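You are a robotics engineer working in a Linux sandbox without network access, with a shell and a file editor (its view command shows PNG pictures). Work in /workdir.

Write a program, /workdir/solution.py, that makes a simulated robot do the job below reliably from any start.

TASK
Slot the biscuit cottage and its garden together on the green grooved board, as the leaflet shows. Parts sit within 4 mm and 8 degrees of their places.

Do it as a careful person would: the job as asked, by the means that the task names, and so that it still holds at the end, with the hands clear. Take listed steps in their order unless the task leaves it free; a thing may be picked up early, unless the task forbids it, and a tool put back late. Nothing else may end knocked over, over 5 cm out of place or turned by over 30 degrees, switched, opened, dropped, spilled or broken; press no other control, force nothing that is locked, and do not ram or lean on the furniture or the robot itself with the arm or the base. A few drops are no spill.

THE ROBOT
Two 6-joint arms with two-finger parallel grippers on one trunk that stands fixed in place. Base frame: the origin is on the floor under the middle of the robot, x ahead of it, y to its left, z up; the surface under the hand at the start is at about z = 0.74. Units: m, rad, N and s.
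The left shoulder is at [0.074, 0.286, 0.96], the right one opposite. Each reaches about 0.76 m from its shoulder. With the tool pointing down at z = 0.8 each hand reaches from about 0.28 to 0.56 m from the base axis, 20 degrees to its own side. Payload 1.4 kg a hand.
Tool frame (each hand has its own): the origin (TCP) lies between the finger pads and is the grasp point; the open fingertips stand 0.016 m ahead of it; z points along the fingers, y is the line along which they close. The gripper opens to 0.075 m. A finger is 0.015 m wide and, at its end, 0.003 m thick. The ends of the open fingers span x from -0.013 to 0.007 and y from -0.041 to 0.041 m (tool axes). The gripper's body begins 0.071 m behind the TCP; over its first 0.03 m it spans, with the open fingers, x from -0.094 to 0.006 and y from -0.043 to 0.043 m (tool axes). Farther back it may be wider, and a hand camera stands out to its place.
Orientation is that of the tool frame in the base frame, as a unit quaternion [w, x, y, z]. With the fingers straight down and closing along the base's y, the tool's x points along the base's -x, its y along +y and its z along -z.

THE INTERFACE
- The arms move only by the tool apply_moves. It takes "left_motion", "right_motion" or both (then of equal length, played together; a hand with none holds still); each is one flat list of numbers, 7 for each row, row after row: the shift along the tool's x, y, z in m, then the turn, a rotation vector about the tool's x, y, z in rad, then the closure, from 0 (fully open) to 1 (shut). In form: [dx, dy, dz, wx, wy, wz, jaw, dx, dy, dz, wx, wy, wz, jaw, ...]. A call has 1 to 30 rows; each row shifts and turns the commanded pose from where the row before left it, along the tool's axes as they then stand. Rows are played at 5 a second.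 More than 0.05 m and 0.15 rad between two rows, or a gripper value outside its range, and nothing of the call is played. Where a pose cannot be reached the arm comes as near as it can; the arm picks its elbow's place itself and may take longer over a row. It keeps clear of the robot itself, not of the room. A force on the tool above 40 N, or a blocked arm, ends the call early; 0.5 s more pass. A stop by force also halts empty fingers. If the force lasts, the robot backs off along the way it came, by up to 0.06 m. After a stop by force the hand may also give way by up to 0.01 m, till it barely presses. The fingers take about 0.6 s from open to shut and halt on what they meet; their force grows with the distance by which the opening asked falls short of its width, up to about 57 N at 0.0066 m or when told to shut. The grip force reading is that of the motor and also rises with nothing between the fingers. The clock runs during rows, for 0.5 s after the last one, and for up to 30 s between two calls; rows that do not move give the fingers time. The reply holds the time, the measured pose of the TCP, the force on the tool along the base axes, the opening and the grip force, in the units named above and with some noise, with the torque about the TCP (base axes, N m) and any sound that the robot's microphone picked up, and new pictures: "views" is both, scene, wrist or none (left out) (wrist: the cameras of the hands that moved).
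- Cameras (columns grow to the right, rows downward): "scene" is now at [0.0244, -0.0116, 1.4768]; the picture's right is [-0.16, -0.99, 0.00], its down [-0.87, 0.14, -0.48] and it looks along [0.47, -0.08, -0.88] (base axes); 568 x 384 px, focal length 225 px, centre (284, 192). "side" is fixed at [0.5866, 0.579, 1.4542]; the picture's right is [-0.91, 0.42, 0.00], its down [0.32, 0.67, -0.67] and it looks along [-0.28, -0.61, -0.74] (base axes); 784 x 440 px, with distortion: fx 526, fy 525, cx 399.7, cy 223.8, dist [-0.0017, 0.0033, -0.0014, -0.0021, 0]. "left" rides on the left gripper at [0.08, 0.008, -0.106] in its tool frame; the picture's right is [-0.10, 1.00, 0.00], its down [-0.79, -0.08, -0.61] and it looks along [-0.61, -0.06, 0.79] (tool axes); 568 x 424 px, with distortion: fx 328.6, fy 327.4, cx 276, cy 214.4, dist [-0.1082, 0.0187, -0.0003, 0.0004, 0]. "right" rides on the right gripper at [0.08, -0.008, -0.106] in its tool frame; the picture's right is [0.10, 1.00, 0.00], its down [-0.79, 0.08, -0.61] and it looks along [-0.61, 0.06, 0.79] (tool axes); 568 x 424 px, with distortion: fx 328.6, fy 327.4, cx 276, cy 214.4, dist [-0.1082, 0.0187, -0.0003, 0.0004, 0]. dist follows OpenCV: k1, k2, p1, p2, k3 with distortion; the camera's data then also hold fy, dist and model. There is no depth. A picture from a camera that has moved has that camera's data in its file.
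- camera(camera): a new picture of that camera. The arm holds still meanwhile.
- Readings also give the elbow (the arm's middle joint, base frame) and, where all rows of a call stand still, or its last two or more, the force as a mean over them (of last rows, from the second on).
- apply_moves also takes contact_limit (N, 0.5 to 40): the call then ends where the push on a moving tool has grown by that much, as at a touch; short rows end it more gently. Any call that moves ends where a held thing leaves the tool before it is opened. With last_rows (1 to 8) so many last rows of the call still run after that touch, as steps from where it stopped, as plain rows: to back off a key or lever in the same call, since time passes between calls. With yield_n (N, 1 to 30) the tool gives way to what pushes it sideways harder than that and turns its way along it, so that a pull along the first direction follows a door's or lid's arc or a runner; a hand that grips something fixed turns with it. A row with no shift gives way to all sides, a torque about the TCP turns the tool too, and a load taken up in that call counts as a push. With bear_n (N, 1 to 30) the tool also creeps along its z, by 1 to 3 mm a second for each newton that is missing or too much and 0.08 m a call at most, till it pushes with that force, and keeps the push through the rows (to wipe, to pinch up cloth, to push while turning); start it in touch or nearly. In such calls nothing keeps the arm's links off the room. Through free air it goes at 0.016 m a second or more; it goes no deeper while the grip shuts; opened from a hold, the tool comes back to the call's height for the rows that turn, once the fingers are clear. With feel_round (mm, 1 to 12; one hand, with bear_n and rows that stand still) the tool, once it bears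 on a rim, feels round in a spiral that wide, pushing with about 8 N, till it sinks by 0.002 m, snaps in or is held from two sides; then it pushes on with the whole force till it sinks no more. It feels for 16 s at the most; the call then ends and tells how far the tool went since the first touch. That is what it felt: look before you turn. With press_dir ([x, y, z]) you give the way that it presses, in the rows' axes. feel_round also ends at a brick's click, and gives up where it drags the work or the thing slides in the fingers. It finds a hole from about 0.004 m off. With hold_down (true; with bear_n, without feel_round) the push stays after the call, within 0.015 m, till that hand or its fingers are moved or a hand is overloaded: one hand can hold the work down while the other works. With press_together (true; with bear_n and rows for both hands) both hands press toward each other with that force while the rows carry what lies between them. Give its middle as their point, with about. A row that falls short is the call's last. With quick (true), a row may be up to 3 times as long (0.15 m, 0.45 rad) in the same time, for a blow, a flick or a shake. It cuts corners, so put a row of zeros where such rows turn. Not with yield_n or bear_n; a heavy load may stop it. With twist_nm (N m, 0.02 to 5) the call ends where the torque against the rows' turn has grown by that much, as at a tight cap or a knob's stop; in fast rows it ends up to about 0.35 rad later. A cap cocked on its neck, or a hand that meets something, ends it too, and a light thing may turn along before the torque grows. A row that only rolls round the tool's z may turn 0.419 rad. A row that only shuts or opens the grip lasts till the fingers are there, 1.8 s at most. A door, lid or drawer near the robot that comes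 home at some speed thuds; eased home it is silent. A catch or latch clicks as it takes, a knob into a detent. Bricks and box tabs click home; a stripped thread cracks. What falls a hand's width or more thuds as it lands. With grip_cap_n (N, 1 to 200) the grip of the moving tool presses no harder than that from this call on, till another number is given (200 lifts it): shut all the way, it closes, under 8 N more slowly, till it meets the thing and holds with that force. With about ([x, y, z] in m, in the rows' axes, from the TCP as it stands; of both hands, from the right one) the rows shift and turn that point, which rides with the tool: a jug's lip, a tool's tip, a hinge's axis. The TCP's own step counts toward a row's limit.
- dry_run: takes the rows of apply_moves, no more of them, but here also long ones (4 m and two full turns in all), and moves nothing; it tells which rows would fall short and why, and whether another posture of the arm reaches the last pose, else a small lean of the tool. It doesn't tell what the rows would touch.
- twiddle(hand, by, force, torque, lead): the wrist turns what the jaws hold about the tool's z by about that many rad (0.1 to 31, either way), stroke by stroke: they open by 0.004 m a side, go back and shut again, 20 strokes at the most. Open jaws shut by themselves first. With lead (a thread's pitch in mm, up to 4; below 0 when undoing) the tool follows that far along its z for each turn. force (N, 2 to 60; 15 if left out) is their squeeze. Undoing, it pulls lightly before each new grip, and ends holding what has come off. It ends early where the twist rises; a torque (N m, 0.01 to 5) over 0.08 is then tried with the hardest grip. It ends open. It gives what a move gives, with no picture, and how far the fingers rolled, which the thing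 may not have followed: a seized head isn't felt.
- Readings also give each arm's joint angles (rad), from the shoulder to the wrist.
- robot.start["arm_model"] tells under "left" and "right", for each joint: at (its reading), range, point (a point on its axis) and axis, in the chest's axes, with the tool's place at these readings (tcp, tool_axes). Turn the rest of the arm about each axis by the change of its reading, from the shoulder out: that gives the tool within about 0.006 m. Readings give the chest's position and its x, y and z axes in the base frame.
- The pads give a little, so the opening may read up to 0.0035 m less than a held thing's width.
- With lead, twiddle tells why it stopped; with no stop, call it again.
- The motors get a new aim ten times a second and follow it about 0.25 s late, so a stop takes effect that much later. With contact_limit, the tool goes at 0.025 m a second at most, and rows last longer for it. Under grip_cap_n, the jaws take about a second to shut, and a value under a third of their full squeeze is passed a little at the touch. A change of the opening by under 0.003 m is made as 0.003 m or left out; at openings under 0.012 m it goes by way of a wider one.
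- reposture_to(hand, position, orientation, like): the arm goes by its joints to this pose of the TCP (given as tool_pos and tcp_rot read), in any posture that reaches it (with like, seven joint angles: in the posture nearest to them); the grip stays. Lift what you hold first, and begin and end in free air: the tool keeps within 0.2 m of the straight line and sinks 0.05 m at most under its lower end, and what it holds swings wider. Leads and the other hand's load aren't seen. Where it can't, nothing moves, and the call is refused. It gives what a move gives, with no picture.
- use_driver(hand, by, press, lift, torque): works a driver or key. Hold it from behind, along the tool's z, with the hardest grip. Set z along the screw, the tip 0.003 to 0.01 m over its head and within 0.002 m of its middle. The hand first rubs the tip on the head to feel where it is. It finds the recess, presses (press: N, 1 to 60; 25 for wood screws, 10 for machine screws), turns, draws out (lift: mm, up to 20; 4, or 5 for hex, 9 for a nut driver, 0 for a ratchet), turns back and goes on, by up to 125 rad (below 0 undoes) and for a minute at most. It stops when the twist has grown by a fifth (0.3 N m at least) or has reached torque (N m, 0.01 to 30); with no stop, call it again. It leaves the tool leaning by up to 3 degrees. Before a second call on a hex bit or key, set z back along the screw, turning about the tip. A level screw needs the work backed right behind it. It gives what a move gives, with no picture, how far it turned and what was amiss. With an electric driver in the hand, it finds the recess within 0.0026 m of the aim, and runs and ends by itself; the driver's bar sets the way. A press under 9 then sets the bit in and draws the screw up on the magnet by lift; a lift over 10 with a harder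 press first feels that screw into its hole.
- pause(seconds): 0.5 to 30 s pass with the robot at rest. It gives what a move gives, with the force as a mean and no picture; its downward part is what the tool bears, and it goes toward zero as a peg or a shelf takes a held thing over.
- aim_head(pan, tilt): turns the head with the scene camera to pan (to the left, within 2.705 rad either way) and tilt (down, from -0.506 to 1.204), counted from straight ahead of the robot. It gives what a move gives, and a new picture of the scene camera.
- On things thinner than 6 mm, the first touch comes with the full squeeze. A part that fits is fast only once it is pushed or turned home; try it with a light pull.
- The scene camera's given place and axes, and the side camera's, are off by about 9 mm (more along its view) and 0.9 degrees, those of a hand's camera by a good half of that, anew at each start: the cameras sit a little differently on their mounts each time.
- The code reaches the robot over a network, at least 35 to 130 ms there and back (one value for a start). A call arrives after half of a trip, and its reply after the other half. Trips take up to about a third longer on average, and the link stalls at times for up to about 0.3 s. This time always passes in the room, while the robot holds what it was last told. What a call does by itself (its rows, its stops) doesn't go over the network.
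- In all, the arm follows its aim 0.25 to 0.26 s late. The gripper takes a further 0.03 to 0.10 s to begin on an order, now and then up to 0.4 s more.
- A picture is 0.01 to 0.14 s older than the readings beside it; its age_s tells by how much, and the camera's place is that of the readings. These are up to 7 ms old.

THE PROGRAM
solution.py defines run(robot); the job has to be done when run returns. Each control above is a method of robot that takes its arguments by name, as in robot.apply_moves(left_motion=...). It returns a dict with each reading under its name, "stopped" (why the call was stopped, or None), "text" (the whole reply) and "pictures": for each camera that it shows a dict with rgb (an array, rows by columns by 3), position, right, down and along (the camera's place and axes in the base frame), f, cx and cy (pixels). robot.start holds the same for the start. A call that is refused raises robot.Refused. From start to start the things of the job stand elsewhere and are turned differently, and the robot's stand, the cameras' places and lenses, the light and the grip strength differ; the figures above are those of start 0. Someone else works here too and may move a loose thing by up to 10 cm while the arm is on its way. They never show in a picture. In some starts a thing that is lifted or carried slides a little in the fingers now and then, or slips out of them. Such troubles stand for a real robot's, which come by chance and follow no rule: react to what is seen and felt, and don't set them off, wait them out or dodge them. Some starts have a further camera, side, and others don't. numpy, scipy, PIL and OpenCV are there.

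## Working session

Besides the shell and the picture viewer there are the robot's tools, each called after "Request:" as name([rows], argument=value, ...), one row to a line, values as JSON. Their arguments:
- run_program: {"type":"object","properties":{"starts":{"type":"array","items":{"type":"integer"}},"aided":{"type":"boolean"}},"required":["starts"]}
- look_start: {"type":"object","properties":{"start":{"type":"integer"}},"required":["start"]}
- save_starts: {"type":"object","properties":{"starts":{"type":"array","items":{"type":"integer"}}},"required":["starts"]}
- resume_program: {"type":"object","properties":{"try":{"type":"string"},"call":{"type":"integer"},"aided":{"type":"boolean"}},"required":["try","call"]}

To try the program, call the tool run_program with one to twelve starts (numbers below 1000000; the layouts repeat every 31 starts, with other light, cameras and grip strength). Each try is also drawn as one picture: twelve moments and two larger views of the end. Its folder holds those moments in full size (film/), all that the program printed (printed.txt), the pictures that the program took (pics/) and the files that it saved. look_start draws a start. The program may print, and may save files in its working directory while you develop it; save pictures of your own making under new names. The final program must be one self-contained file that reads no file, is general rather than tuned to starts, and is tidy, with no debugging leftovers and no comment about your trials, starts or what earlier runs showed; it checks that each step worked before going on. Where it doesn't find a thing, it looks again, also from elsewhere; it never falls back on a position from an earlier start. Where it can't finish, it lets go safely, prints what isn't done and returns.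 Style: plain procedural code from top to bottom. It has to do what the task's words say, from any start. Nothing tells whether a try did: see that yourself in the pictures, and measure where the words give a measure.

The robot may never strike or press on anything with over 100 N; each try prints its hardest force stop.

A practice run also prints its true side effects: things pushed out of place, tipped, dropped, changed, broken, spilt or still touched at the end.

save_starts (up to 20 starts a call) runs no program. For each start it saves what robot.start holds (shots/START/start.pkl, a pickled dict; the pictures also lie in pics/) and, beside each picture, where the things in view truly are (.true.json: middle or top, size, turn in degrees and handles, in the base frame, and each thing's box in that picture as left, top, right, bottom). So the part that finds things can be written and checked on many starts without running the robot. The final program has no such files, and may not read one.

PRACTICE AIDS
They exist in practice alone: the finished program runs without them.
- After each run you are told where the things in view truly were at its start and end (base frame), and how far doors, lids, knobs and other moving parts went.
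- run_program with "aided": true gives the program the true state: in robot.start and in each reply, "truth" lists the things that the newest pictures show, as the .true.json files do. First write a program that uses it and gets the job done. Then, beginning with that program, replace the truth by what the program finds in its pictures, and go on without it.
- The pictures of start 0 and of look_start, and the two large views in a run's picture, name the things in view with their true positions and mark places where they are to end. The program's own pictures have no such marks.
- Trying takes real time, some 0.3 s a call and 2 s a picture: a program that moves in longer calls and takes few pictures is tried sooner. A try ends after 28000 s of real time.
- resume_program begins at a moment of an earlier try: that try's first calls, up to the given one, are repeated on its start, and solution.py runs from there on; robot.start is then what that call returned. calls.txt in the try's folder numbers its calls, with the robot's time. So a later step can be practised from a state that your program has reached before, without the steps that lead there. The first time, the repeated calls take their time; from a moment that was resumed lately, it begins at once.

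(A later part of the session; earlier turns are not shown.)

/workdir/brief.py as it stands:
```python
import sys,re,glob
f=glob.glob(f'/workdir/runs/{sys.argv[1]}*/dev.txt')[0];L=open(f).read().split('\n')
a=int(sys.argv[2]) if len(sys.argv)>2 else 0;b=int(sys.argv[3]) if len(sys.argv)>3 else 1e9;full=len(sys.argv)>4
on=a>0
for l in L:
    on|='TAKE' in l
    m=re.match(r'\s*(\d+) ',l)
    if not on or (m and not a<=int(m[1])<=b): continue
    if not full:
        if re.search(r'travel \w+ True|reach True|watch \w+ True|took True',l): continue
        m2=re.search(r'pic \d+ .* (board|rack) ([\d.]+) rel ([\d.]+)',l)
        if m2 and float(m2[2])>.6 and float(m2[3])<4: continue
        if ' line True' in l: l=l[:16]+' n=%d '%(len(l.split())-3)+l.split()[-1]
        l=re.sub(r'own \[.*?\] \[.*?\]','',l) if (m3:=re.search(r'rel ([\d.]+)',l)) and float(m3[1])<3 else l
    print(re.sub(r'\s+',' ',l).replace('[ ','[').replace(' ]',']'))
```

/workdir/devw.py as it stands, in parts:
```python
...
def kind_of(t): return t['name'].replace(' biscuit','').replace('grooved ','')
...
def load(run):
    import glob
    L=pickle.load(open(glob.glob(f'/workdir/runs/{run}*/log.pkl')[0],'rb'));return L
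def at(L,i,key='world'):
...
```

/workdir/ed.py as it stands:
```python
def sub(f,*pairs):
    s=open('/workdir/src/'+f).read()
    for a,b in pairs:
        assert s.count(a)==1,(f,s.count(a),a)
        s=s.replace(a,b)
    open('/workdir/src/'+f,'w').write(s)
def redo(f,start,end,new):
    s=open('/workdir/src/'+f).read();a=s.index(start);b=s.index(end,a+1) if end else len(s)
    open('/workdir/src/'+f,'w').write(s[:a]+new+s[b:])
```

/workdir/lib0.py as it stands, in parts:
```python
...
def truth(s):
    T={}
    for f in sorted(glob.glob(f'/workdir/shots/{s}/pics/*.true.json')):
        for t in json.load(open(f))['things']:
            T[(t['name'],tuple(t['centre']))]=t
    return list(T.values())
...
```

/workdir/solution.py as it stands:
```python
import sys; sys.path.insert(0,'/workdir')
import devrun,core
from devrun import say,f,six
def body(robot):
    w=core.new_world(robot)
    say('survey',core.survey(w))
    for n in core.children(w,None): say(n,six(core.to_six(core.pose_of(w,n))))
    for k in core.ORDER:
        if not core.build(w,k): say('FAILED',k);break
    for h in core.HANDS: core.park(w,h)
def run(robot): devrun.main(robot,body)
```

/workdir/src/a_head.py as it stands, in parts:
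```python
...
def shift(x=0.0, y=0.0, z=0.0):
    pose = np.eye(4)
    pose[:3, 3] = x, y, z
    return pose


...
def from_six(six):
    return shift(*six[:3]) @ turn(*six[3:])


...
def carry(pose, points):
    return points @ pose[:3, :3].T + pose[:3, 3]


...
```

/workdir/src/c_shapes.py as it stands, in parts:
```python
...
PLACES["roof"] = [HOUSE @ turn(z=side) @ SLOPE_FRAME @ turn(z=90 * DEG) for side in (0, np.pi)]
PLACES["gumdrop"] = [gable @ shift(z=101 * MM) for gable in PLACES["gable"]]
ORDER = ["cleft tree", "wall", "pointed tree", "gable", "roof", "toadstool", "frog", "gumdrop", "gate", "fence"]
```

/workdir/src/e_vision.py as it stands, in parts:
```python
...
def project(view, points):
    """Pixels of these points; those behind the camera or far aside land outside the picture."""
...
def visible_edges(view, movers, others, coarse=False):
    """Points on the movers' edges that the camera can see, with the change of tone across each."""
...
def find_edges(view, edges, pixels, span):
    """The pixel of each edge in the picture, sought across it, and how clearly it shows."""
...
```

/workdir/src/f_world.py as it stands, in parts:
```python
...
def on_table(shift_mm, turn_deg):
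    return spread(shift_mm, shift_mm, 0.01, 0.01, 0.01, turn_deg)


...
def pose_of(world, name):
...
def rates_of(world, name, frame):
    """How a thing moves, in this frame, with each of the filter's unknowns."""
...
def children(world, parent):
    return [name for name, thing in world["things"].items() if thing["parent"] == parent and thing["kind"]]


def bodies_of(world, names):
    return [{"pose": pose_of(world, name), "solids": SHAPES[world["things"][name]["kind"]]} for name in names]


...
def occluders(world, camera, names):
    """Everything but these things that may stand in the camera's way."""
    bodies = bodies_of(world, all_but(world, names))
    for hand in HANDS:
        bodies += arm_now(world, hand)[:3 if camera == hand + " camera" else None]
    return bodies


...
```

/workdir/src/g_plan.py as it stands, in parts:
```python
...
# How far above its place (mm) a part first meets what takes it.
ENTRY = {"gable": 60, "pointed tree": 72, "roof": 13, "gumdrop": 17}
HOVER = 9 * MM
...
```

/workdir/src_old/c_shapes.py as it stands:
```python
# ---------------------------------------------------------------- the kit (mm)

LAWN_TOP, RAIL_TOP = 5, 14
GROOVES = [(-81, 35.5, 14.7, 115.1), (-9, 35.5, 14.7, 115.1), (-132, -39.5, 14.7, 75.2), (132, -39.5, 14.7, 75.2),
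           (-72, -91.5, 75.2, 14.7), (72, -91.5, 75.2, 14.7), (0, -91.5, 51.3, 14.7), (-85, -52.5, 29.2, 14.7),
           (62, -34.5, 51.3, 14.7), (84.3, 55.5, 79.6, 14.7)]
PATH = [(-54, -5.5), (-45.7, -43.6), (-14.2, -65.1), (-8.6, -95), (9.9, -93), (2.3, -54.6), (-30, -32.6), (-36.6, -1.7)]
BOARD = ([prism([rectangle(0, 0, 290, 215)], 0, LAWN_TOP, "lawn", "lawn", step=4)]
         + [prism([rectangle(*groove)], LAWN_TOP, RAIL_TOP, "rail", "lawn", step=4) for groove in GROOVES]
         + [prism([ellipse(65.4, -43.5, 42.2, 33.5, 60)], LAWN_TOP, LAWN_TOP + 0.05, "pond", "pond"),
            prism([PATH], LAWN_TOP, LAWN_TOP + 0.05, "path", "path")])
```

View /workdir/v/a.png

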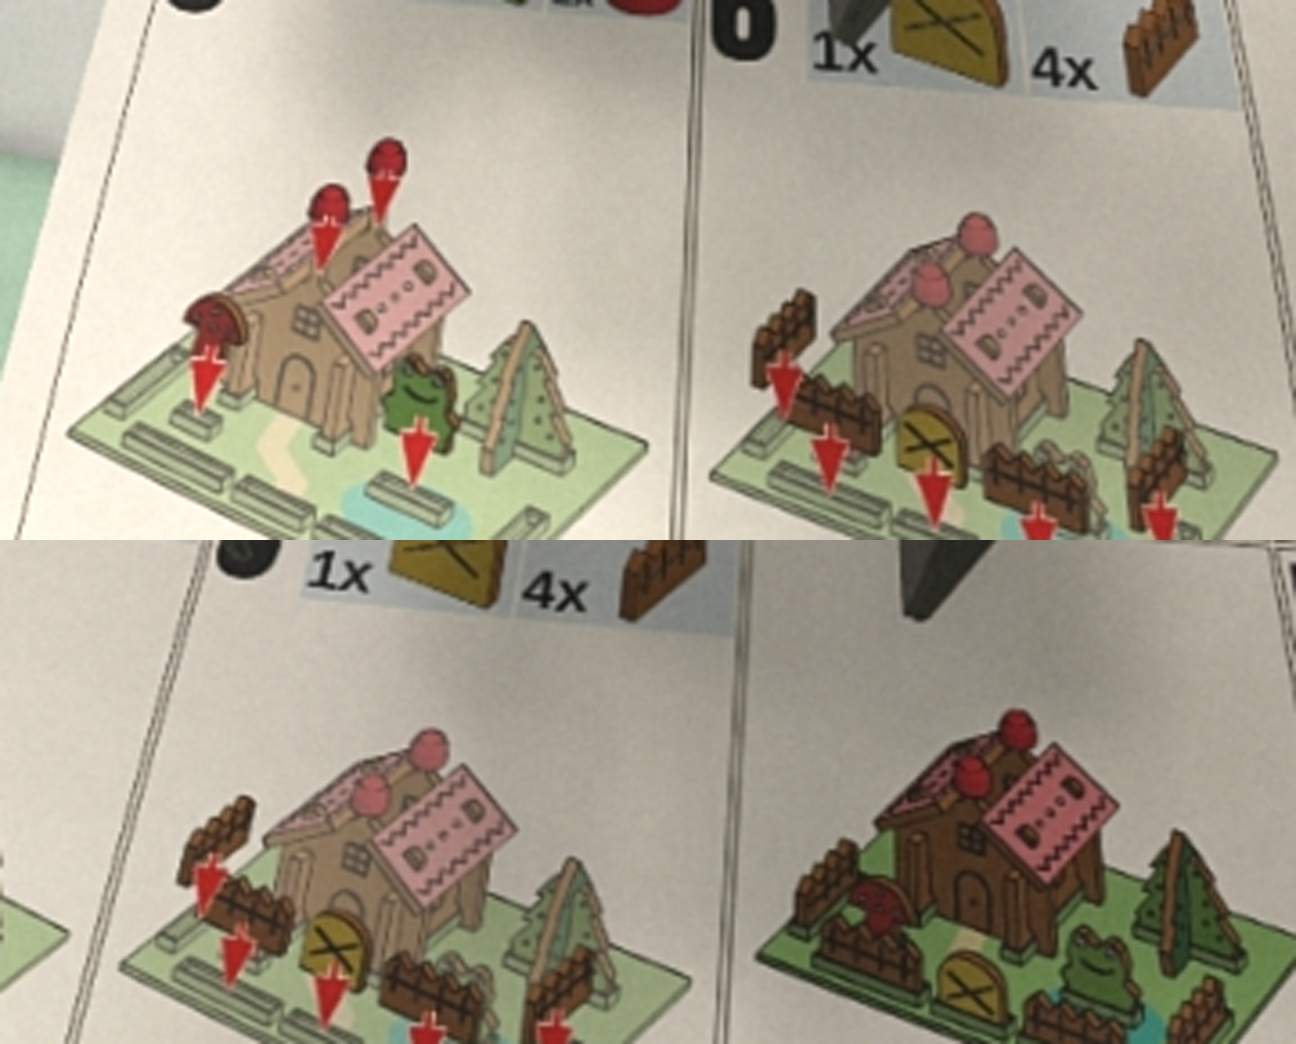

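```bash
cd /workdir && cat > v/leaf.py <<'E'
import cv2,numpy as np
for n in ('010','011'):
    im=cv2.imread(f'runs/005_start3/pics/{n}_right.png')[::-1,::-1]
    cv2.imwrite(f'v/L{n}.png',im)
a=cv2.imread('v/L010.png');b=cv2.imread('v/L011.png');cv2.imwrite('v/b.png',np.hstack([a,b]))
E
python v/leaf.py
```

```text
(no output)
```

View /workdir/v/b.png

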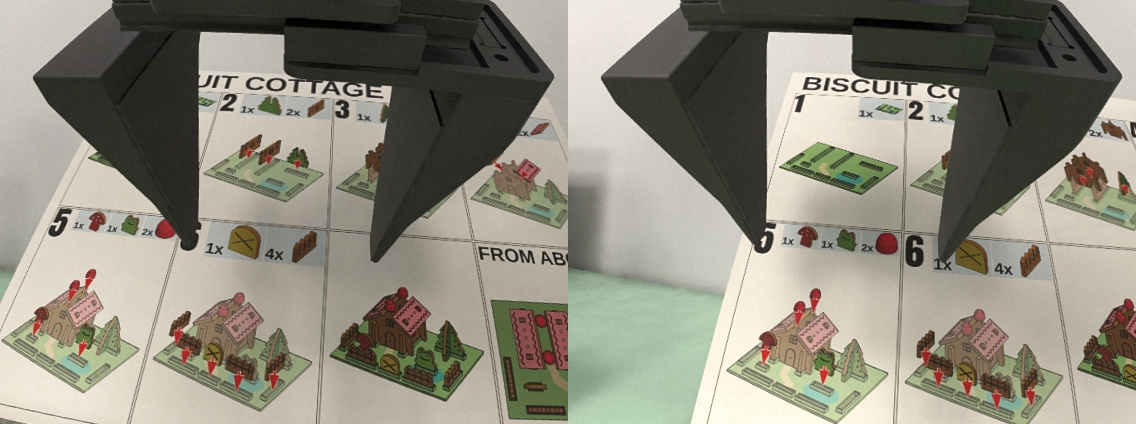

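```bash
cd /workdir && python -c "
import cv2,numpy as np
b=cv2.imread('v/L011.png');c=cv2.resize(b[296:424,332:500],None,fx=8,fy=8,interpolation=cv2.INTER_LANCZOS4);cv2.imwrite('v/b.png',c)
"
```

```text
(no output)
```

View /workdir/v/b.png

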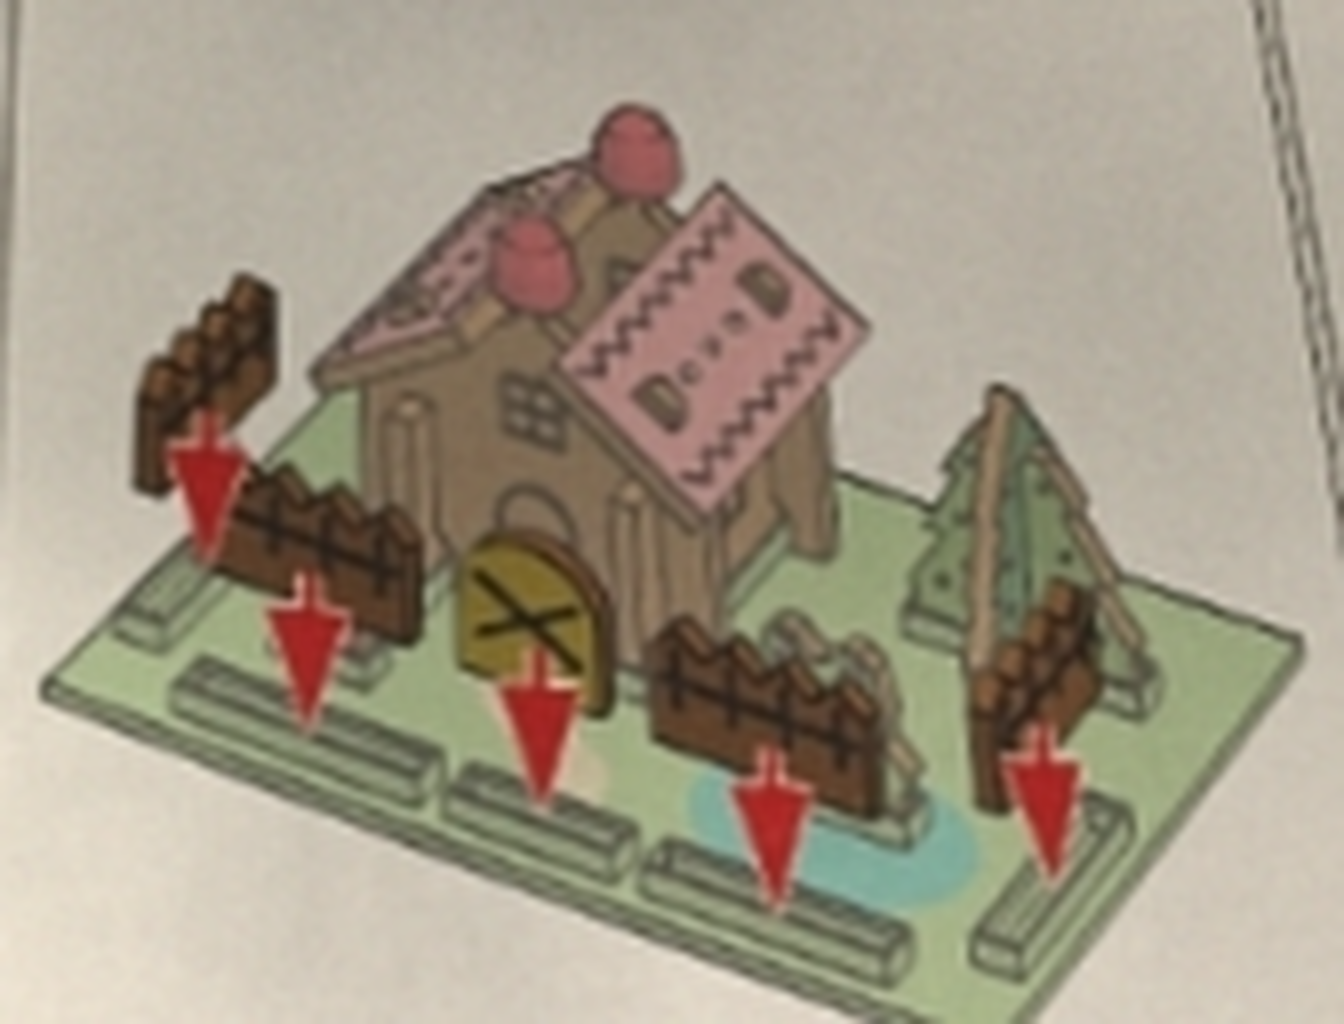

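```bash
cd /workdir && cat > v/leaf.py <<'E'
import sys;sys.path.insert(0,'/workdir')
from core import *
import json
J=json.load(open('runs/005_start3/pics/011_right.json'));print({k:J[k] for k in J if k in('f','fy','cx','cy','dist')})
K=np.array([[J['f'],0,J['cx']-.5],[0,J['fy'],J['cy']-.5],[0,0,1]]);D=np.array(J['dist'],float)
def toraw(p): p=(np.array(p,float)+.5)/8-.5+(332,296);return np.array([567,423])-p
def tozoom(p): return ((np.array([567,423])-p)-(332,296)+.5)*8-.5
R=PLACES['roof'][0];c=lambda x,y:carry(R,np.array([x,y,8])*MM)/MM
P=[((-145,-107.5,5),(43,682)),((145,107.5,5),(1303,638)),((82,55.5,95),(1000,386)),((109.6,-98.85,14),(893,952)),((-109.6,-98.85,14),(170,688)),((139.35,-77.1,14),(1016,952)),((124.65,-77.1,14),(975,938)),((-81,-12.3,65),(410,408)),((-9,-12.3,65),(630,491))]
cs=sorted([tuple(c(x,y)) for x in(-56,56) for y in(-29,29)]);print(cs)
for q in cs: P.append((q,{(1,0):(556,362),(1,1):(721,181),(0,1):(870,326),(0,0):(708,514)}[(int(q[2]>90),int(q[1]>30))]))
X=np.array([p for p,_ in P]);u=cv2.undistortPoints(toraw([q for _,q in P]).reshape(-1,1,2),K,D)[:,0]
Xh=np.c_[X/100,np.ones(len(X))];A=np.r_[np.c_[Xh,0*Xh,-u[:,:1]*Xh[:,:3]],np.c_[0*Xh,Xh,-u[:,1:]*Xh[:,:3]]]
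m=np.r_[np.linalg.lstsq(A,np.r_[u[:,0],u[:,1]],rcond=None)[0],1].reshape(3,4)
def pr(X):
    h=np.c_[X/100,np.ones(len(X))]@m.T;return tozoom(cv2.projectPoints(h/h[:,2:],np.zeros(3),np.zeros(3),K,D)[0][:,0])
print((pr(X)-[q for _,q in P]).round(0).T)
out=[]
for z in (101,109.5):
    im=cv2.imread('v/b.png')
    for g in PLACES['gable']:
        h=cv2.convexHull(pr(carry(g@shift(z=z*MM),SKINS['gumdrop'])/MM).astype('i4'));cv2.polylines(im,[h],True,(255,0,0),2)
    for p in pr(carry(PLACES['gable'][0],SHAPES['gable'][0]['points'])/MM): cv2.circle(im,tuple(p.astype(int)),2,(0,255,255),-1)
    out.append(im[60:600,280:900])
cv2.imwrite('v/c.png',np.hstack(out))
E
python v/leaf.py
```

```text
{'f': 328.6, 'cx': 276.0, 'cy': 214.4, 'fy': 327.4, 'dist': [-0.1082, 0.0187, -0.0003, 0.0004, 0]}
[(np.float64(-29.337065699013145), np.float64(-20.499999999999996), np.float64(104.039537047581)), (np.float64(-29.337065699013138), np.float64(91.5), np.float64(104.039537047581)), (np.float64(18.65652921570884), np.float64(-20.499999999999996), np.float64(71.47245478401967)), (np.float64(18.656529215708847), np.float64(91.5), np.float64(71.47245478401967))]
[[-2.  0.  2. -4.  3.  4. -3.  1.  4. -1. -3. -1. -1.]
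 [ 3.  1. -0.  6. -3. -1. -5. -2. -1.  0.  1.  2.  0.]]
```

View /workdir/v/c.png

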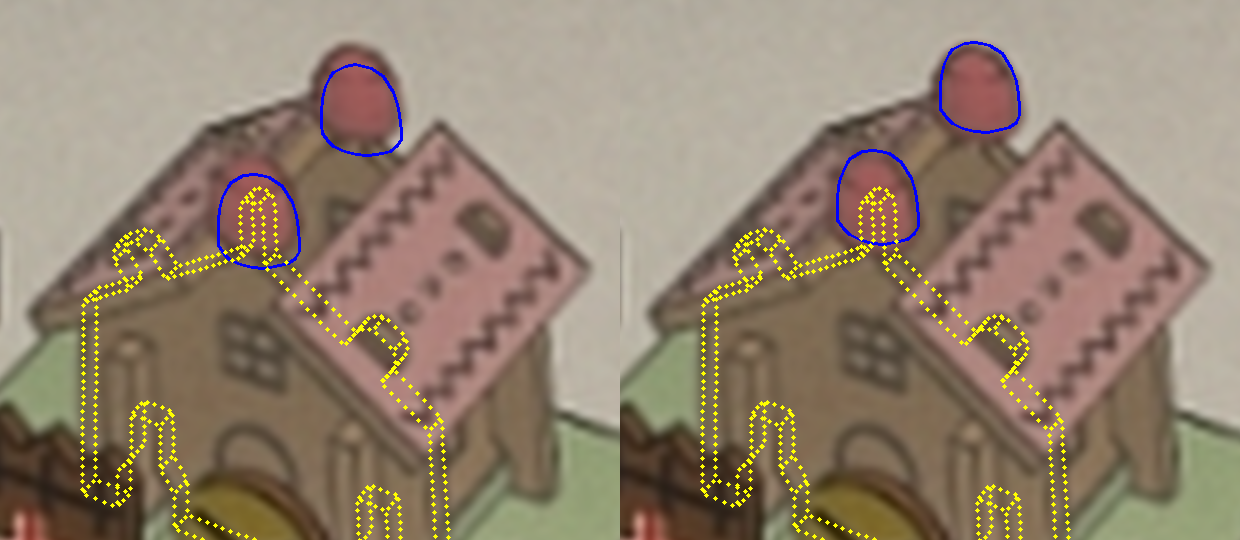

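```bash
cd /workdir; cat runs/018_start9/solution.py; cat runs/018_start9/dev.txt | cut -c1-220 | tail -50; head -c 1500 runs/018_start9/calls.txt
```

```text
def run(robot):
    def go(op,n=2,**k):
        r=robot.apply_moves(left_motion=[0,0,0,0,0,0,1-op/75]*n,**k)
        return '%.1f>%.1f/%.0f'%(op,r['left_grip_width']*1e3,r['left_gripper_force'])
    for i in range(2):
        print('pos',go(14,grip_cap_n=200),*[go(o,4) for o in (10,8,7.2,6.6,6.1)],go(6.1))
    print('direct',*[go(23)+' '+go(6.5,4) for i in range(4)])
    print('cap7',*[go(23)+' '+go(0,4,grip_cap_n=7) for i in range(5)])
    print('then11',go(0,3,grip_cap_n=11),go(0))
    print('cap7near',*[go(13)+' '+go(0,4,grip_cap_n=7) for i in range(3)])
    print('cap11',*[go(23)+' '+go(0,2,grip_cap_n=11) for i in range(3)])
1 2.2 s apply_moves
2 4.9 s apply_moves
3 6.1 s aim_head
4 6.1 s camera
5 20.5 s apply_moves
6 20.6 s camera
7 24.5 s apply_moves
8 24.5 s camera
9 29.5 s apply_moves
10 29.5 s camera
11 33.6 s apply_moves
12 33.7 s camera
13 37.7 s apply_moves
14 37.8 s camera
15 44.8 s apply_moves
16 46.5 s apply_moves
17 54.4 s apply_moves
18 57.4 s apply_moves
19 57.5 s camera
20 61.4 s apply_moves
21 61.4 s camera
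22 65.8 s apply_moves
23 65.9 s camera
24 69.1 s apply_moves
25 69.2 s camera
26 73.1 s apply_moves
27 73.2 s camera
28 77.3 s apply_moves
29 82.4 s apply_moves
30 82.4 s camera
31 87.1 s apply_moves
32 90.4 s apply_moves
33 90.4 s camera
34 95.6 s apply_moves
35 95.6 s camera
36 98.5 s apply_moves
37 98.5 s camera
38 103.9 s apply_moves
39 104.0 s camera
40 106.6 s apply_moves
41 106.7 s camera
42 113.9 s apply_moves
43 114.7 s apply_moves
44 114.7 s camera
45 116.3 s apply_moves
46 118.2 s apply_moves
47 119.2 s apply_moves
48 120.6 s apply_moves
49 121.6 s apply_moves
50 123.8 s apply_moves
51 125.3 s apply_moves
52 126.5 s apply_moves
53 133.5 s apply_moves
54 134.9 s apply_moves
55 143.6 s apply_moves
56 144.6 s apply_moves
57 144.6 s camera
58 145.4 s camera
59 147.0 s apply_moves
60 148.0 s apply_moves
61 148.9 s apply_moves
62 149.9 s apply_moves
63 151.3 s apply_moves
64 152.7 s apply_moves
65 153.8 s apply_moves
66 155.0 s apply_moves
67 156.0 s apply_moves
68 157.0 s apply_moves
69 159.7 s apply_moves
70 159.8 s camera
71 166.5 s apply_moves
72 173.2 s apply_moves
73cat: runs/018_start9/dev.txt: No such file or directory
```

```bash
cd /workdir && python brief.py 017_start2 1 330 | cut -c1-200 | head -70; echo; python brief.py 017_start4 1 130 | cut -c1-200| head -40
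```

```text
 10 pic 0 scene board 0.54 rel 5.9 own [0.3 0.3 -0.] [0. 0. 2.2] 
 14 pic 0 scene house rack 0.7 rel 4.4 own [-0.4 2.1 0.] [-0. 0. 1.3] 
 20 pic 0 scene roof 1 0.84 rel 5.1 own [-1.9 2.5 0.] [-0. -0. -2.5] 
 21 pic 0 scene roof 2 0.8 rel 2.2 
 21 pic 0 scene gumdrop 1 1.0 rel 1.6 
 22 pic 0 scene gumdrop 2 None rel 0.0 
 30 pic 1 left board 0.74 rel 17.7 own [0.8 -0.2 0.] [-0. 0. 0.] 
 34 pic 2 left board 0.79 rel 4.5 own [0.1 -0.2 0.] [-0. -0. 0.1] 
 37 pic 3 left board 0.81 rel 9.2 own [-0.6 -1.4 0.] [0. 0. -0.] 
 53 pic 6 right board 0.86 rel 12.0 own [-0. -0.6 0.] [-0. -0. -0.2] 
 56 pic 7 right board 0.78 rel 7.7 own [0.5 0.4 0.] [-0. 0. 0.2] 
 60 pic 8 right board 0.81 rel 7.8 own [0.2 0.2 -0.] [-0. 0. 0.] 
 78 pic 13 left roof 1 0.98 rel 2.8 
 82 pic 14 left roof 2 0.96 rel 2.6 
 86 pic 15 right gumdrop 1 0.49 rel 0.0 
 98 pic 16 left gumdrop 1 1.0 rel 3.2 own [-0.1 -0.1 0.] [0. -0. 0.2] 
 102 pic 17 right gumdrop 2 0.84 rel 6.1 own [-3.7 -5.1 0.] [0. 0. 23.5] 
 102 survey True
 102 board [429.5 -12.3 740.] [-0. 0. -93.7]
 102 house rack [513.4 224.8 740.] [0. -0. -89.3]
 102 garden rack [474.7 -275. 740.] [0. -0. -88.5]
 102 roof 1 [256.5 252.5 740.] [0. -0. 87.1]
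 102 roof 2 [370.6 224.3 740.] [0. 0. 79.7]
 102 gumdrop 1 [265.7 -130.6 740.] [0. -0. 0.2]
 102 gumdrop 2 [500.3 -403.1 740.] [0. 0. 23.5]
 102 TAKE cleft tree 8 right face-7 at [-11. 0. 58.] tilt 0 cost 0.0 to board [82. 56.] call 43
 134 pic 19 left board 0.12 rel 0.0 
 134 pic 19 left cleft tree 8 0.81 rel 4.4 own [-1.1 2.6 3.] [2.3 0.7 1.3] TRUE-EST [13.4 -54.7 -3.4] tilt 1/2
 136 pic 20 right board 0.19 rel 0.0 
 137 pic 20 right cleft tree 8 0.52 rel 2.7 TRUE-EST [14.4 -55.3 -2.4] tilt 1/0
 140 line True n=4 11.4/0.7/-2
 154 lower False 11.4/0.7/-2 11.6/0.4/6 10.9/1.3/16 11.1/0.4/21 W 11.0/1.4/21 11.2/2.2/24 W 10.7/1.4/24
 158 pic 21 left board 0.08 rel 0.0 
 158 pic 21 left cleft tree 8 0.68 rel 1.2 TRUE-EST [12.8 -57.3 -2.9] tilt 0/0
 160 pic 22 right board 0.2 rel 0.0 
 160 pic 22 right cleft tree 8 0.5 rel 0.0 TRUE-EST [12.8 -57.3 -2.9] tilt 0/0
 161 line True n=2 15.6/0.7/-3
 178 lower False 15.6/0.7/-3 11.9/1.7/1 11.3/1.4/8 11.0/1.3/18 10.8/1.2/21 W 10.7/1.5/21 10.7/1.6/24 W 10.8/1.8/24
 183 pic 23 left board 0.07 rel 0.0 
 183 pic 23 left cleft tree 8 0.73 rel 0.7 TRUE-EST [13.5 -56.4 -2.7] tilt 1/0
 185 pic 24 right board 0.18 rel 0.0 
 185 pic 24 right cleft tree 8 0.46 rel 0.0 TRUE-EST [13.5 -56.4 -2.7] tilt 1/0
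 193 line True n=9 11.8/0.6/-4
 203 lower True 11.8/0.6/-4 11.7/2.9/4 11.3/2.5/14 11.5/2.8/21 W 2.0/1.8/12 1.9/1.8/9 1.9/2.0/12
 208 pic 25 left board 0.19 rel 0.0 
 208 pic 25 left cleft tree 8 0.73 rel 2.2 TRUE-EST [13.2 -53.9 -0.3] tilt 0/0
 208 set True cleft tree 8 misfit [0.5 0.5] call 101 t 228.5
 208 TAKE wall 1 left face-21 at [0. 0. 50.] tilt 0 cost 0.1 to board [-9. 36.] call 101
 243 pic 27 right board 0.1 rel 0.0 
 244 pic 27 right wall 1 0.7 rel 4.1 own [1.1 0.5 -1.1] [0.3 -0.4 0.] TRUE-EST [14.4 -54.8 1.1] tilt 0/1
 246 pic 28 left board 0.29 rel 0.0 
 246 pic 28 left wall 1 0.75 rel 1.3 TRUE-EST [13.8 -55.6 1.5] tilt 0/0
 255 line True n=9 13.5/1.5/-6
 258 lower True 13.5/1.5/-6 12.5/3.3/1 2.3/0.3/2 0.4/0.3/2
 263 pic 29 right board 0.3 rel 0.0 
 263 pic 29 right wall 1 0.85 rel 2.4 TRUE-EST [13.8 -57.1 0.4] tilt 0/1
 263 set True wall 1 misfit [0.8 1.4] call 130 t 290.2
 264 TAKE wall 2 left edge-21 at [-0. -2. 61.] tilt 0 cost 1.6 to board [-81. 36.] call 130
 290 pic 31 right board 0.31 rel 0.0 
 290 pic 31 right wall 2 0.71 rel 4.3 own [-0.3 -1. -1.3] [-0.1 0.2 0.] TRUE-EST [16.4 -54.6 1.7] tilt 1/1
 292 pic 32 left board 0.28 rel 0.0 
 292 pic 32 left wall 2 0.54 rel 4.2 own [0.4 3.6 0.] [0.3 -0.1 -0.] TRUE-EST [14.1 -54.6 2.4] tilt 1/0
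 297 line True n=7 12.3/0.4/-4
 300 lower True 12.3/0.4/-4 9.9/2.0/2 1.7/0.8/1 1.1/1.1/2
 304 pic 33 right board 0.44 rel 0.0 
 304 pic 33 right wall 2 0.84 rel 4.1 own [0.3 0.5 -0.4] [-0. 0. -0.1] TRUE-EST [13.5 -56.7 0.4] tilt 0/0
 304 set True wall 2 misfit [0.7 0.1] call 156 t 335.1
 304 TAKE pointed tree 9 right edge-21 at [-0. -2. 64.] tilt 0 cost 0.5 to board [82. 56.] call 156
 330 pic 35 left board 0.16 rel 0.0 
 330 pic 35 left pointed tree 9 0.74 rel 7.0 own [0.4 -3. -1.9] [-4.1 0.2 -0.5] TRUE-EST [9.1 -58. 2.9] tilt 6/4

 10 pic 0 scene board None rel 0.0 
 14 pic 0 scene house rack 0.69 rel 17.8 own [-1.5 2.8 -0.] [-0. -0. 2.5] 
 20 pic 0 scene garden rack 0.71 rel 10.4 own [6.1 -1.3 -0.] [-0. 0. -0.8] 
 20 pic 0 scene roof 1 0.93 rel 7.0 own [4.5 1.1 -0.] [-0. 0. -1.5] 
 21 pic 0 scene roof 2 0.85 rel 3.4 own [-2.4 -0.1 -0.] [-0. 0. 6.1] 
 22 pic 0 scene gumdrop 1 None rel 0.0 
 22 pic 0 scene gumdrop 2 None rel 0.0 
 31 pic 1 left board 0.83 rel 39.7 own [5.4 10. 0.] [-0. 0. 0.1] 
 33 pic 2 left board 0.81 rel 9.3 own [0. 1.1 -0.] [-0. 0. 0.8] 
 37 pic 3 left board 0.82 rel 16.4 own [3.9 7.6 0.] [-0. 0. 0.6] 
 42 pic 4 left board 0.05 rel 0.0 
 44 pic 5 left board 0.14 rel 0.0 
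 55 pic 6 right board 0.24 rel 0.0 
 57 pic 7 right board 0.13 rel 0.0 
 61 pic 8 right board 0.16 rel 0.0 
 63 pic 9 right board 0.09 rel 0.0 
 66 pic 10 right board 0.09 rel 0.0 
 66 survey False
 66 board [501.8 -6.2 740.] [-0. 0. -88.6]
 66 house rack [577.8 258.4 740.] [-0. 0. -93.4]
 66 garden rack [480. -288.4 740.] [-0. 0. -78.9]
 66 roof 1 [430.6 245.1 740.] [-0. -0. 98.4]
 66 roof 2 [341.7 216.6 740.] [-0. 0. 86.1]
 66 gumdrop 1 [303. -281. 740.] [0. 0. 0.]
 66 gumdrop 2 [321. -126. 740.] [0. 0. 0.]
 67 TAKE cleft tree 8 right edge-28 at [-0. -3. 63.] tilt 0 cost 0.9 to board [82. 56.] call 27
 71 pic 11 right garden rack 0.72 rel 43.0 own [4.9 7.3 0.] [-0. 0. 0.7] 
 89 pic 12 left board 0.23 rel 0.0 
 90 pic 12 left cleft tree 8 0.8 rel 14.7 own [0.2 2.5 -0.1] [1.9 -0.1 0.4] TRUE-EST [-14.9 -63.8 0.8] tilt 2/1
 91 pic 13 right board 0.46 rel 0.0 
 91 pic 13 right cleft tree 8 0.75 rel 4.1 own [0.2 -0. -0.2] [-0.1 -0.3 -0.3] TRUE-EST [-14.5 -63.7 0.8] tilt 2/2
 94 line True n=5 11.8/0.3/-5
 98 lower True 11.8/0.3/-5 8.2/0.8/-0 4.0/1.9/3 -1.3/0.2/2
 102 pic 14 left board 0.26 rel 0.0 
 103 pic 14 left cleft tree 8 0.85 rel 1.3 TRUE-EST [-13.1 -61.5 0.1] tilt 0/0
 103 set True cleft tree 8 misfit [0.3 0.3] call 51 t 122.3
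 103 TAKE wall 1 left face-28 at [-18. 0. 50.] tilt 0 cost 0.3 to board [-9. 36.] call 51
 111 pic 15 left house rack 0.62 rel 19.9 own [-4.9 7.7 -0.] [-0. 0. 0.2] 
```

```bash
cd /workdir && cat runs/018_start9/printed.txt; python - <<'E'
import json
print(json.load(open('shots/0/pics/000_scene.true.json'))[:3] if __import__('os').path.exists('shots/0/pics/000_scene.true.json') else __import__('os').listdir('shots/0'))
E
cat lib0.py
```

```text
pos 14.0>14.1/0 10.0>9.9/0 8.0>8.1/1 7.2>7.2/4 6.6>7.2/4 6.1>7.2/4 6.1>7.2/4
pos 14.0>14.1/0 10.0>10.2/0 8.0>8.4/0 7.2>8.4/0 6.6>8.4/0 6.1>7.2/5 6.1>7.2/4
direct 23.0>23.1/0 6.5>6.9/5 23.0>23.1/0 6.5>6.9/5 23.0>23.1/0 6.5>6.9/5 23.0>23.1/0 6.5>6.9/5
cap7 23.0>23.1/0 0.0>5.7/9 23.0>22.8/0 0.0>6.0/6 23.0>22.8/0 0.0>5.7/8 23.0>22.5/0 0.0>5.7/6 23.0>22.5/0 0.0>5.7/7
then11 0.0>5.7/7 0.0>5.7/7
cap7near 13.0>12.6/0 0.0>5.7/7 13.0>12.6/0 0.0>5.7/7 13.0>12.6/0 0.0>5.7/7
cap11 23.0>22.8/0 0.0>5.1/13 23.0>23.1/0 0.0>4.8/13 23.0>22.8/0 0.0>4.5/14
import json,glob,pickle,numpy as np
def truth(s):
    T={}
    for f in sorted(glob.glob(f'/workdir/shots/{s}/pics/*.true.json')):
        for t in json.load(open(f))['things']:
            T[(t['name'],tuple(t['centre']))]=t
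    return list(T.values())
def start(s): return pickle.load(open(f'/workdir/shots/{s}/start.pkl','rb'))
import cv2
def ray(p,u,v):
    K=np.array([[p['f'],0,p['cx']],[0,p.get('fy',p['f']),p['cy']],[0,0,1]])
    d=np.array(p.get('dist',np.zeros(5)),float)
    x,y=cv2.undistortPoints(np.array([[[u,v]]],float),K,d)[0,0]
    return x*np.array(p['right'])+y*np.array(p['down'])+np.array(p['along'])
def onz(p,u,v,z):
    r=ray(p,u,v); o=np.array(p['position']); return o+r*(z-o[2])/r[2]
def loadpic(path):
    p=json.load(open(path[:-4]+'.json')); p['rgb']=cv2.imread(path)[...,::-1].copy()
    for k in ('position','right','down','along'): p[k]=np.array(p[k])
    return p
def tri(obs):
    A=np.zeros((3,3));b=np.zeros(3)
    for p,u,v in obs:
        r=ray(p,u,v);r/=np.linalg.norm(r);M=np.eye(3)-np.outer(r,r);A+=M;b+=M@p['position']
    return np.linalg.solve(A,b)Traceback (most recent call last):
  File "<stdin>", line 2, in <module>
KeyError: slice(None, 3, None)
```

View /workdir/runs/017_start7/film.png

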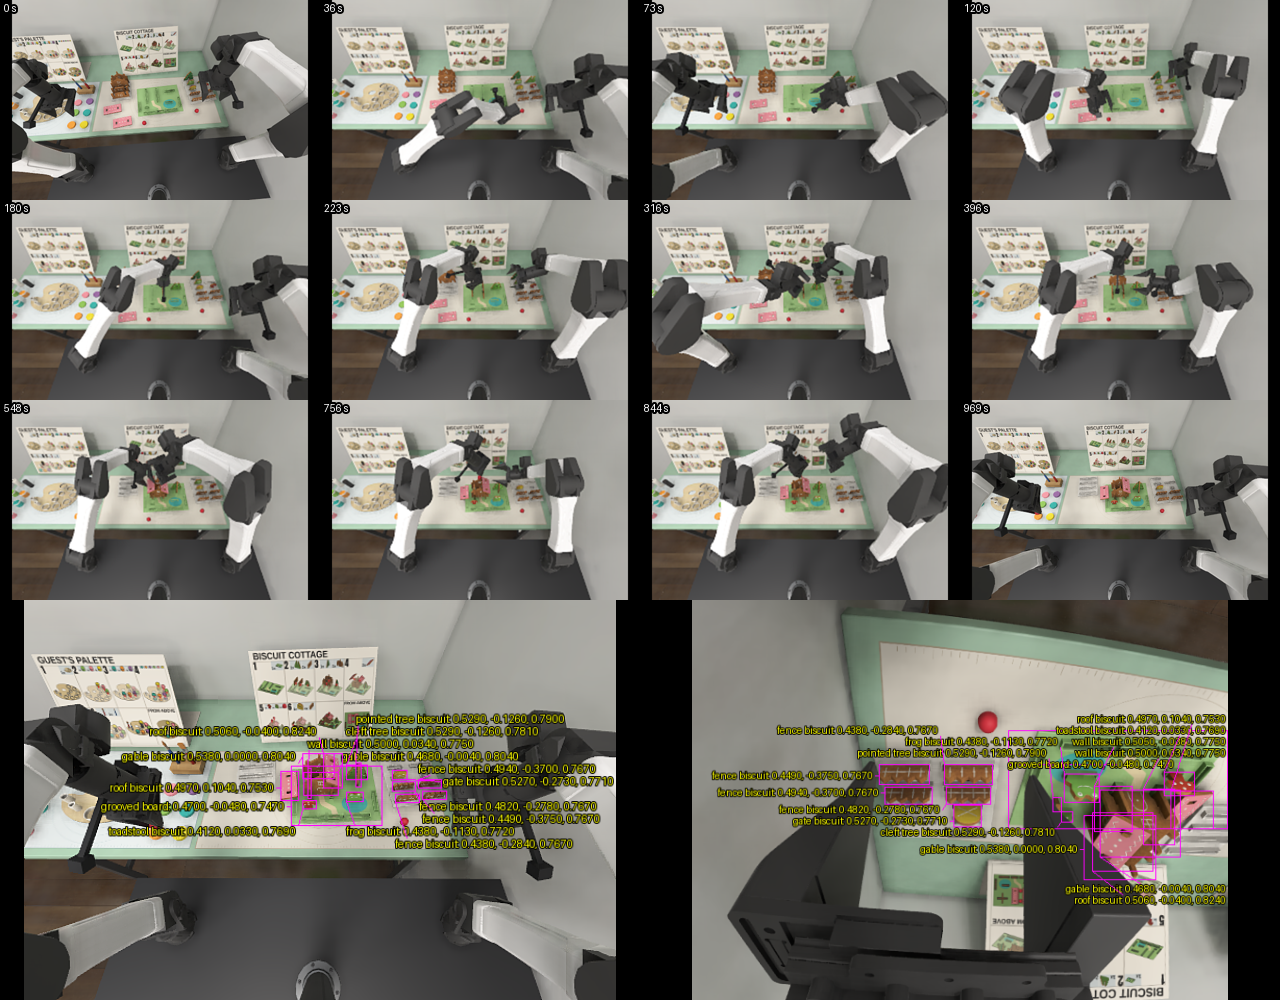

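```bash
cd /workdir && export OMP_NUM_THREADS=1 && python - <<'E'
from ed import sub
sub('c_shapes.py',('shift(z=101 * MM)','shift(z=108.5 * MM)'))
sub('g_plan.py',('"gumdrop": 17}','"gumdrop": 10}'))
E
cat > v/share.py <<'E'
import sys;sys.path.insert(0,'/workdir')
from devw import *
import core,copy
def measures(w,v):
    v['pose']=pose_of(w,v['camera']);g=children(w,'board')+['board'];mv,ot=bodies_of(w,g),occluders(w,v['camera'],g)
    fr=pose_of(w,'board');rates=rates_of(w,'board',fr)-rates_of(w,v['camera'],fr);known=rates@w['cov']@rates.T+FIT_ERROR
    best=None
    for sl in (0*known,on_table(3,2),on_table(10,7)):
        r=fit(v,mv,ot,fr,known+sl)
        if r and (best is None or r['share']>best['share']+.05): best=r
    if best is None: return None
    mo=fr@from_six(best['six'])@inv(fr);e=visible_edges(v,[dict(b,pose=mo@b['pose']) for b in mv],ot)
    if e is None: return None
    px=project(v,e['points']);f,c=find_edges(v,e,px,2.5);m=((f-px)*e['across']).sum(1);ok=(abs(m)<1.05*e['blur'])*(c>.2)
    col=np.linalg.norm(e['step'][:,1:],axis=1);al=np.linalg.norm(e['step'],axis=1)
    out=[best['share']]
    for wt in (np.clip(col/.3,.15,1),col>.2,np.minimum(al,.6)**2): out.append((e['weight']*wt)@ok/((e['weight']*wt).sum()+1e-9))
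    return out+[best['count']/1000,np.linalg.norm(best['six'][:3])*10]
rng=np.random.default_rng(0);P=[];N=[]
for run in ('017_start7','017_start9'):
    L=load(run)
    for i,e in enumerate(L[:62]):
        if e['camera']=='scene': continue
        w,v=at(L,i);m=measures(w,v)
        if m is None or m[4]<.06: continue
        P.append([i]+m)
        a=rng.uniform(0,6.3);d=rng.uniform(.035,.1);w['things']['board']['local']=shift(d*np.cos(a),d*np.sin(a))@w['things']['board']['local']
        m=measures(w,v)
        if m and m[4]>.06 and m[5]<.3: N.append([i]+m)
P=np.array(P);N=np.array(N);print(len(P),len(N))
for q in (0,5,10,25,50): print('pos',q,np.percentile(P[:,1:5],q,axis=0).round(2),' neg',np.percentile(N[:,1:5],100-q,axis=0).round(2))
print(P[np.argsort(P[:,2])[:6]].round(2));print(N[np.argsort(-N[:,2])[:6]].round(2))
E
timeout 570 python v/share.py
```

```text
105 34
pos 0 [0.26 0.17 0.14 0.22]  neg [0.42 0.41 0.43 0.39]
pos 5 [0.44 0.44 0.45 0.46]  neg [0.29 0.29 0.28 0.31]
pos 10 [0.51 0.51 0.51 0.56]  neg [0.25 0.26 0.26 0.25]
pos 25 [0.65 0.7  0.69 0.69]  neg [0.13 0.16 0.17 0.15]
pos 50 [0.72 0.78 0.81 0.77]  neg [0.1  0.06 0.05 0.08]
[[61.    0.29  0.17  0.14  0.22  0.7   0.01]
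 [60.    0.26  0.19  0.18  0.23  0.47  0.03]
 [46.    0.38  0.42  0.43  0.41  0.55  0.02]
 [50.    0.36  0.42  0.45  0.4   0.64  0.02]
 [48.    0.39  0.43  0.44  0.42  0.55  0.02]
 [ 6.    0.55  0.43  0.39  0.62  0.43  0.21]]
[[33.    0.33  0.41  0.43  0.33  0.16  0.21]
 [51.    0.42  0.33  0.3   0.39  0.14  0.02]
 [33.    0.26  0.27  0.27  0.25  0.45  0.22]
 [10.    0.27  0.27  0.26  0.3   0.45  0.17]
 [30.    0.23  0.25  0.25  0.24  0.74  0.16]
 [ 7.    0.22  0.22  0.22  0.25  0.63  0.16]]
```

```bash
cd /workdir && export OMP_NUM_THREADS=1 && python - <<'E'
from devw import *
for s in range(31):
    T=truth(s);print(s,[ (round(t['centre'][0],3),round(t['centre'][1],2),t['yaw']) for t in T if kind_of(t) in('board','roof')])
E
timeout 570 python plantest.py 0 > v/plan0.txt; cat v/plan0.txt
```

```text
0 [(0.317, 0.01, 93.0), (0.319, 0.28, -89.0), (0.225, 0.27, -84.0)]
1 [(0.421, 0.03, 5.0), (0.359, 0.24, -85.0), (0.263, 0.27, -91.0)]
2 [(0.424, -0.01, -94.0), (0.366, 0.22, -100.0), (0.252, 0.25, -93.0)]
3 [(0.361, -0.01, -13.0), (0.324, 0.28, -83.0), (0.216, 0.29, -85.0)]
4 [(0.517, -0.01, -91.0), (0.469, 0.24, -83.0), (0.377, 0.21, -92.0)]
5 [(0.374, -0.01, -86.0), (0.309, 0.23, -99.0), (0.223, 0.23, -87.0)]
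6 [(0.387, -0.08, 95.0), (0.412, 0.22, -83.0), (0.319, 0.24, -89.0)]
7 [(0.467, -0.03, -86.0), (0.414, 0.27, -81.0), (0.322, 0.2, -81.0)]
8 [(0.49, -0.14, -90.0), (0.463, 0.12, -92.0), (0.379, 0.17, -85.0)]
9 [(0.454, 0.02, 7.0), (0.421, 0.22, -95.0), (0.318, 0.26, -77.0)]
10 [(0.494, -0.01, -84.0), (0.42, 0.29, -113.0), (0.322, 0.19, -90.0)]
11 [(0.507, -0.05, -96.0), (0.419, 0.2, -75.0), (0.312, 0.12, -78.0)]
12 [(0.383, -0.04, -169.0), (0.359, 0.23, -82.0), (0.256, 0.21, -82.0)]
13 [(0.46, -0.05, -98.0), (0.42, 0.22, -74.0), (0.33, 0.2, -91.0)]
14 [(0.456, -0.05, -98.0), (0.406, 0.2, -96.0), (0.307, 0.19, -83.0)]
15 [(0.37, -0.05, -88.0), (0.316, 0.24, -100.0), (0.227, 0.23, -87.0)]
16 [(0.472, 0.01, -89.0), (0.416, 0.26, -89.0), (0.318, 0.26, -87.0)]
17 [(0.481, 0.0, -92.0), (0.474, 0.27, -89.0), (0.363, 0.29, -74.0)]
18 [(0.521, 0.04, 4.0), (0.46, 0.28, -81.0), (0.371, 0.24, -97.0)]
19 [(0.423, -0.05, 171.0), (0.365, 0.26, -88.0), (0.265, 0.23, -88.0)]
20 [(0.454, -0.05, -91.0), (0.367, 0.19, -90.0), (0.266, 0.09, -88.0)]
21 [(0.379, -0.07, -95.0), (0.308, 0.2, -87.0), (0.213, 0.2, -86.0)]
22 [(0.406, -0.03, -88.0), (0.316, 0.27, -87.0), (0.226, 0.19, -77.0)]
23 [(0.461, -0.06, 100.0), (0.354, 0.2, -91.0), (0.257, 0.23, -85.0)]
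24 [(0.39, -0.02, -4.0), (0.359, 0.26, -89.0), (0.263, 0.25, -81.0)]
25 [(0.437, -0.09, 178.0), (0.407, 0.15, -85.0), (0.319, 0.16, -87.0)]
26 [(0.408, 0.0, -163.0), (0.365, 0.24, -93.0), (0.286, 0.23, -91.0)]
27 [(0.407, -0.08, 3.0), (0.375, 0.15, -92.0), (0.257, 0.11, -94.0)]
28 [(0.339, -0.11, -94.0), (0.312, 0.14, -92.0), (0.213, 0.15, -88.0)]
29 [(0.489, -0.0, -89.0), (0.412, 0.26, -87.0), (0.321, 0.14, -79.0)]
30 [(0.479, -0.06, -91.0), (0.455, 0.2, -86.0), (0.369, 0.17, -85.0)]
 0 0.32   93 roLe-28t17 2.7 12s
 1 0.42    5  21s
 2 0.42  -94  16s
 3 0.36  -13 feRf-07t4 2.6 23s
 4 0.52  -91 poRe-21 3.2>poRe+28 1.2 18s
 5 0.37  -86  20s
 6 0.39   95  14s
 7 0.47  -86  13s
 8 0.49  -90 waLe-56 2.6|gu ****** 21s
 9 0.45    7 poRe-42 2.8|feRf+00 3.4>feLf-49 1.8 28s
10 0.49  -84  15s
11 0.51  -96 waLf+00 3.6>waLf-28 0.9 20s
12 0.38 -169 roLe-35t24 3.7|feRf+00 2.3>feLf-42 0.6 37s
13 0.46  -98  12s
14 0.46  -98  16s
15 0.37  -88  20s
16 0.47  -89  17s
17 0.48  -92 roLe-35t9 2.7 13s
18 0.52    4 clRe-28 2.7>clLf-35 0.3|poRe-42 3.2>poLe-35 0.8|roLe-35t24 4.3|fr ******|fe ****** 43s
19 0.42  171 roRe-35t17 3.1|toRf-14 3.1>toLe+35 1.5|feRf+00 5.4>feLf-35t-7 3.7 64s
20 0.45  -91  15s
21 0.38  -95 gu ****** 29s
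22 0.41  -88  18s
23 0.46  100 feRf+14t7 2.6 23s
24 0.39   -4  20s
25 0.44  178 ro ******|toRf-28t-7 3.3|feRf+00 4.8>feLf-42t-7 3.1 58s
26 0.41 -163 roLe-42t17 3.3|toRf+00 3.2>toLf+07t-4 1.7|feRf+00 2.3>feLf-42 0.6 37s
27 0.41    3  14s
28 0.34  -94  20s
29 0.49  -89  17s
30 0.48  -91  14s
```

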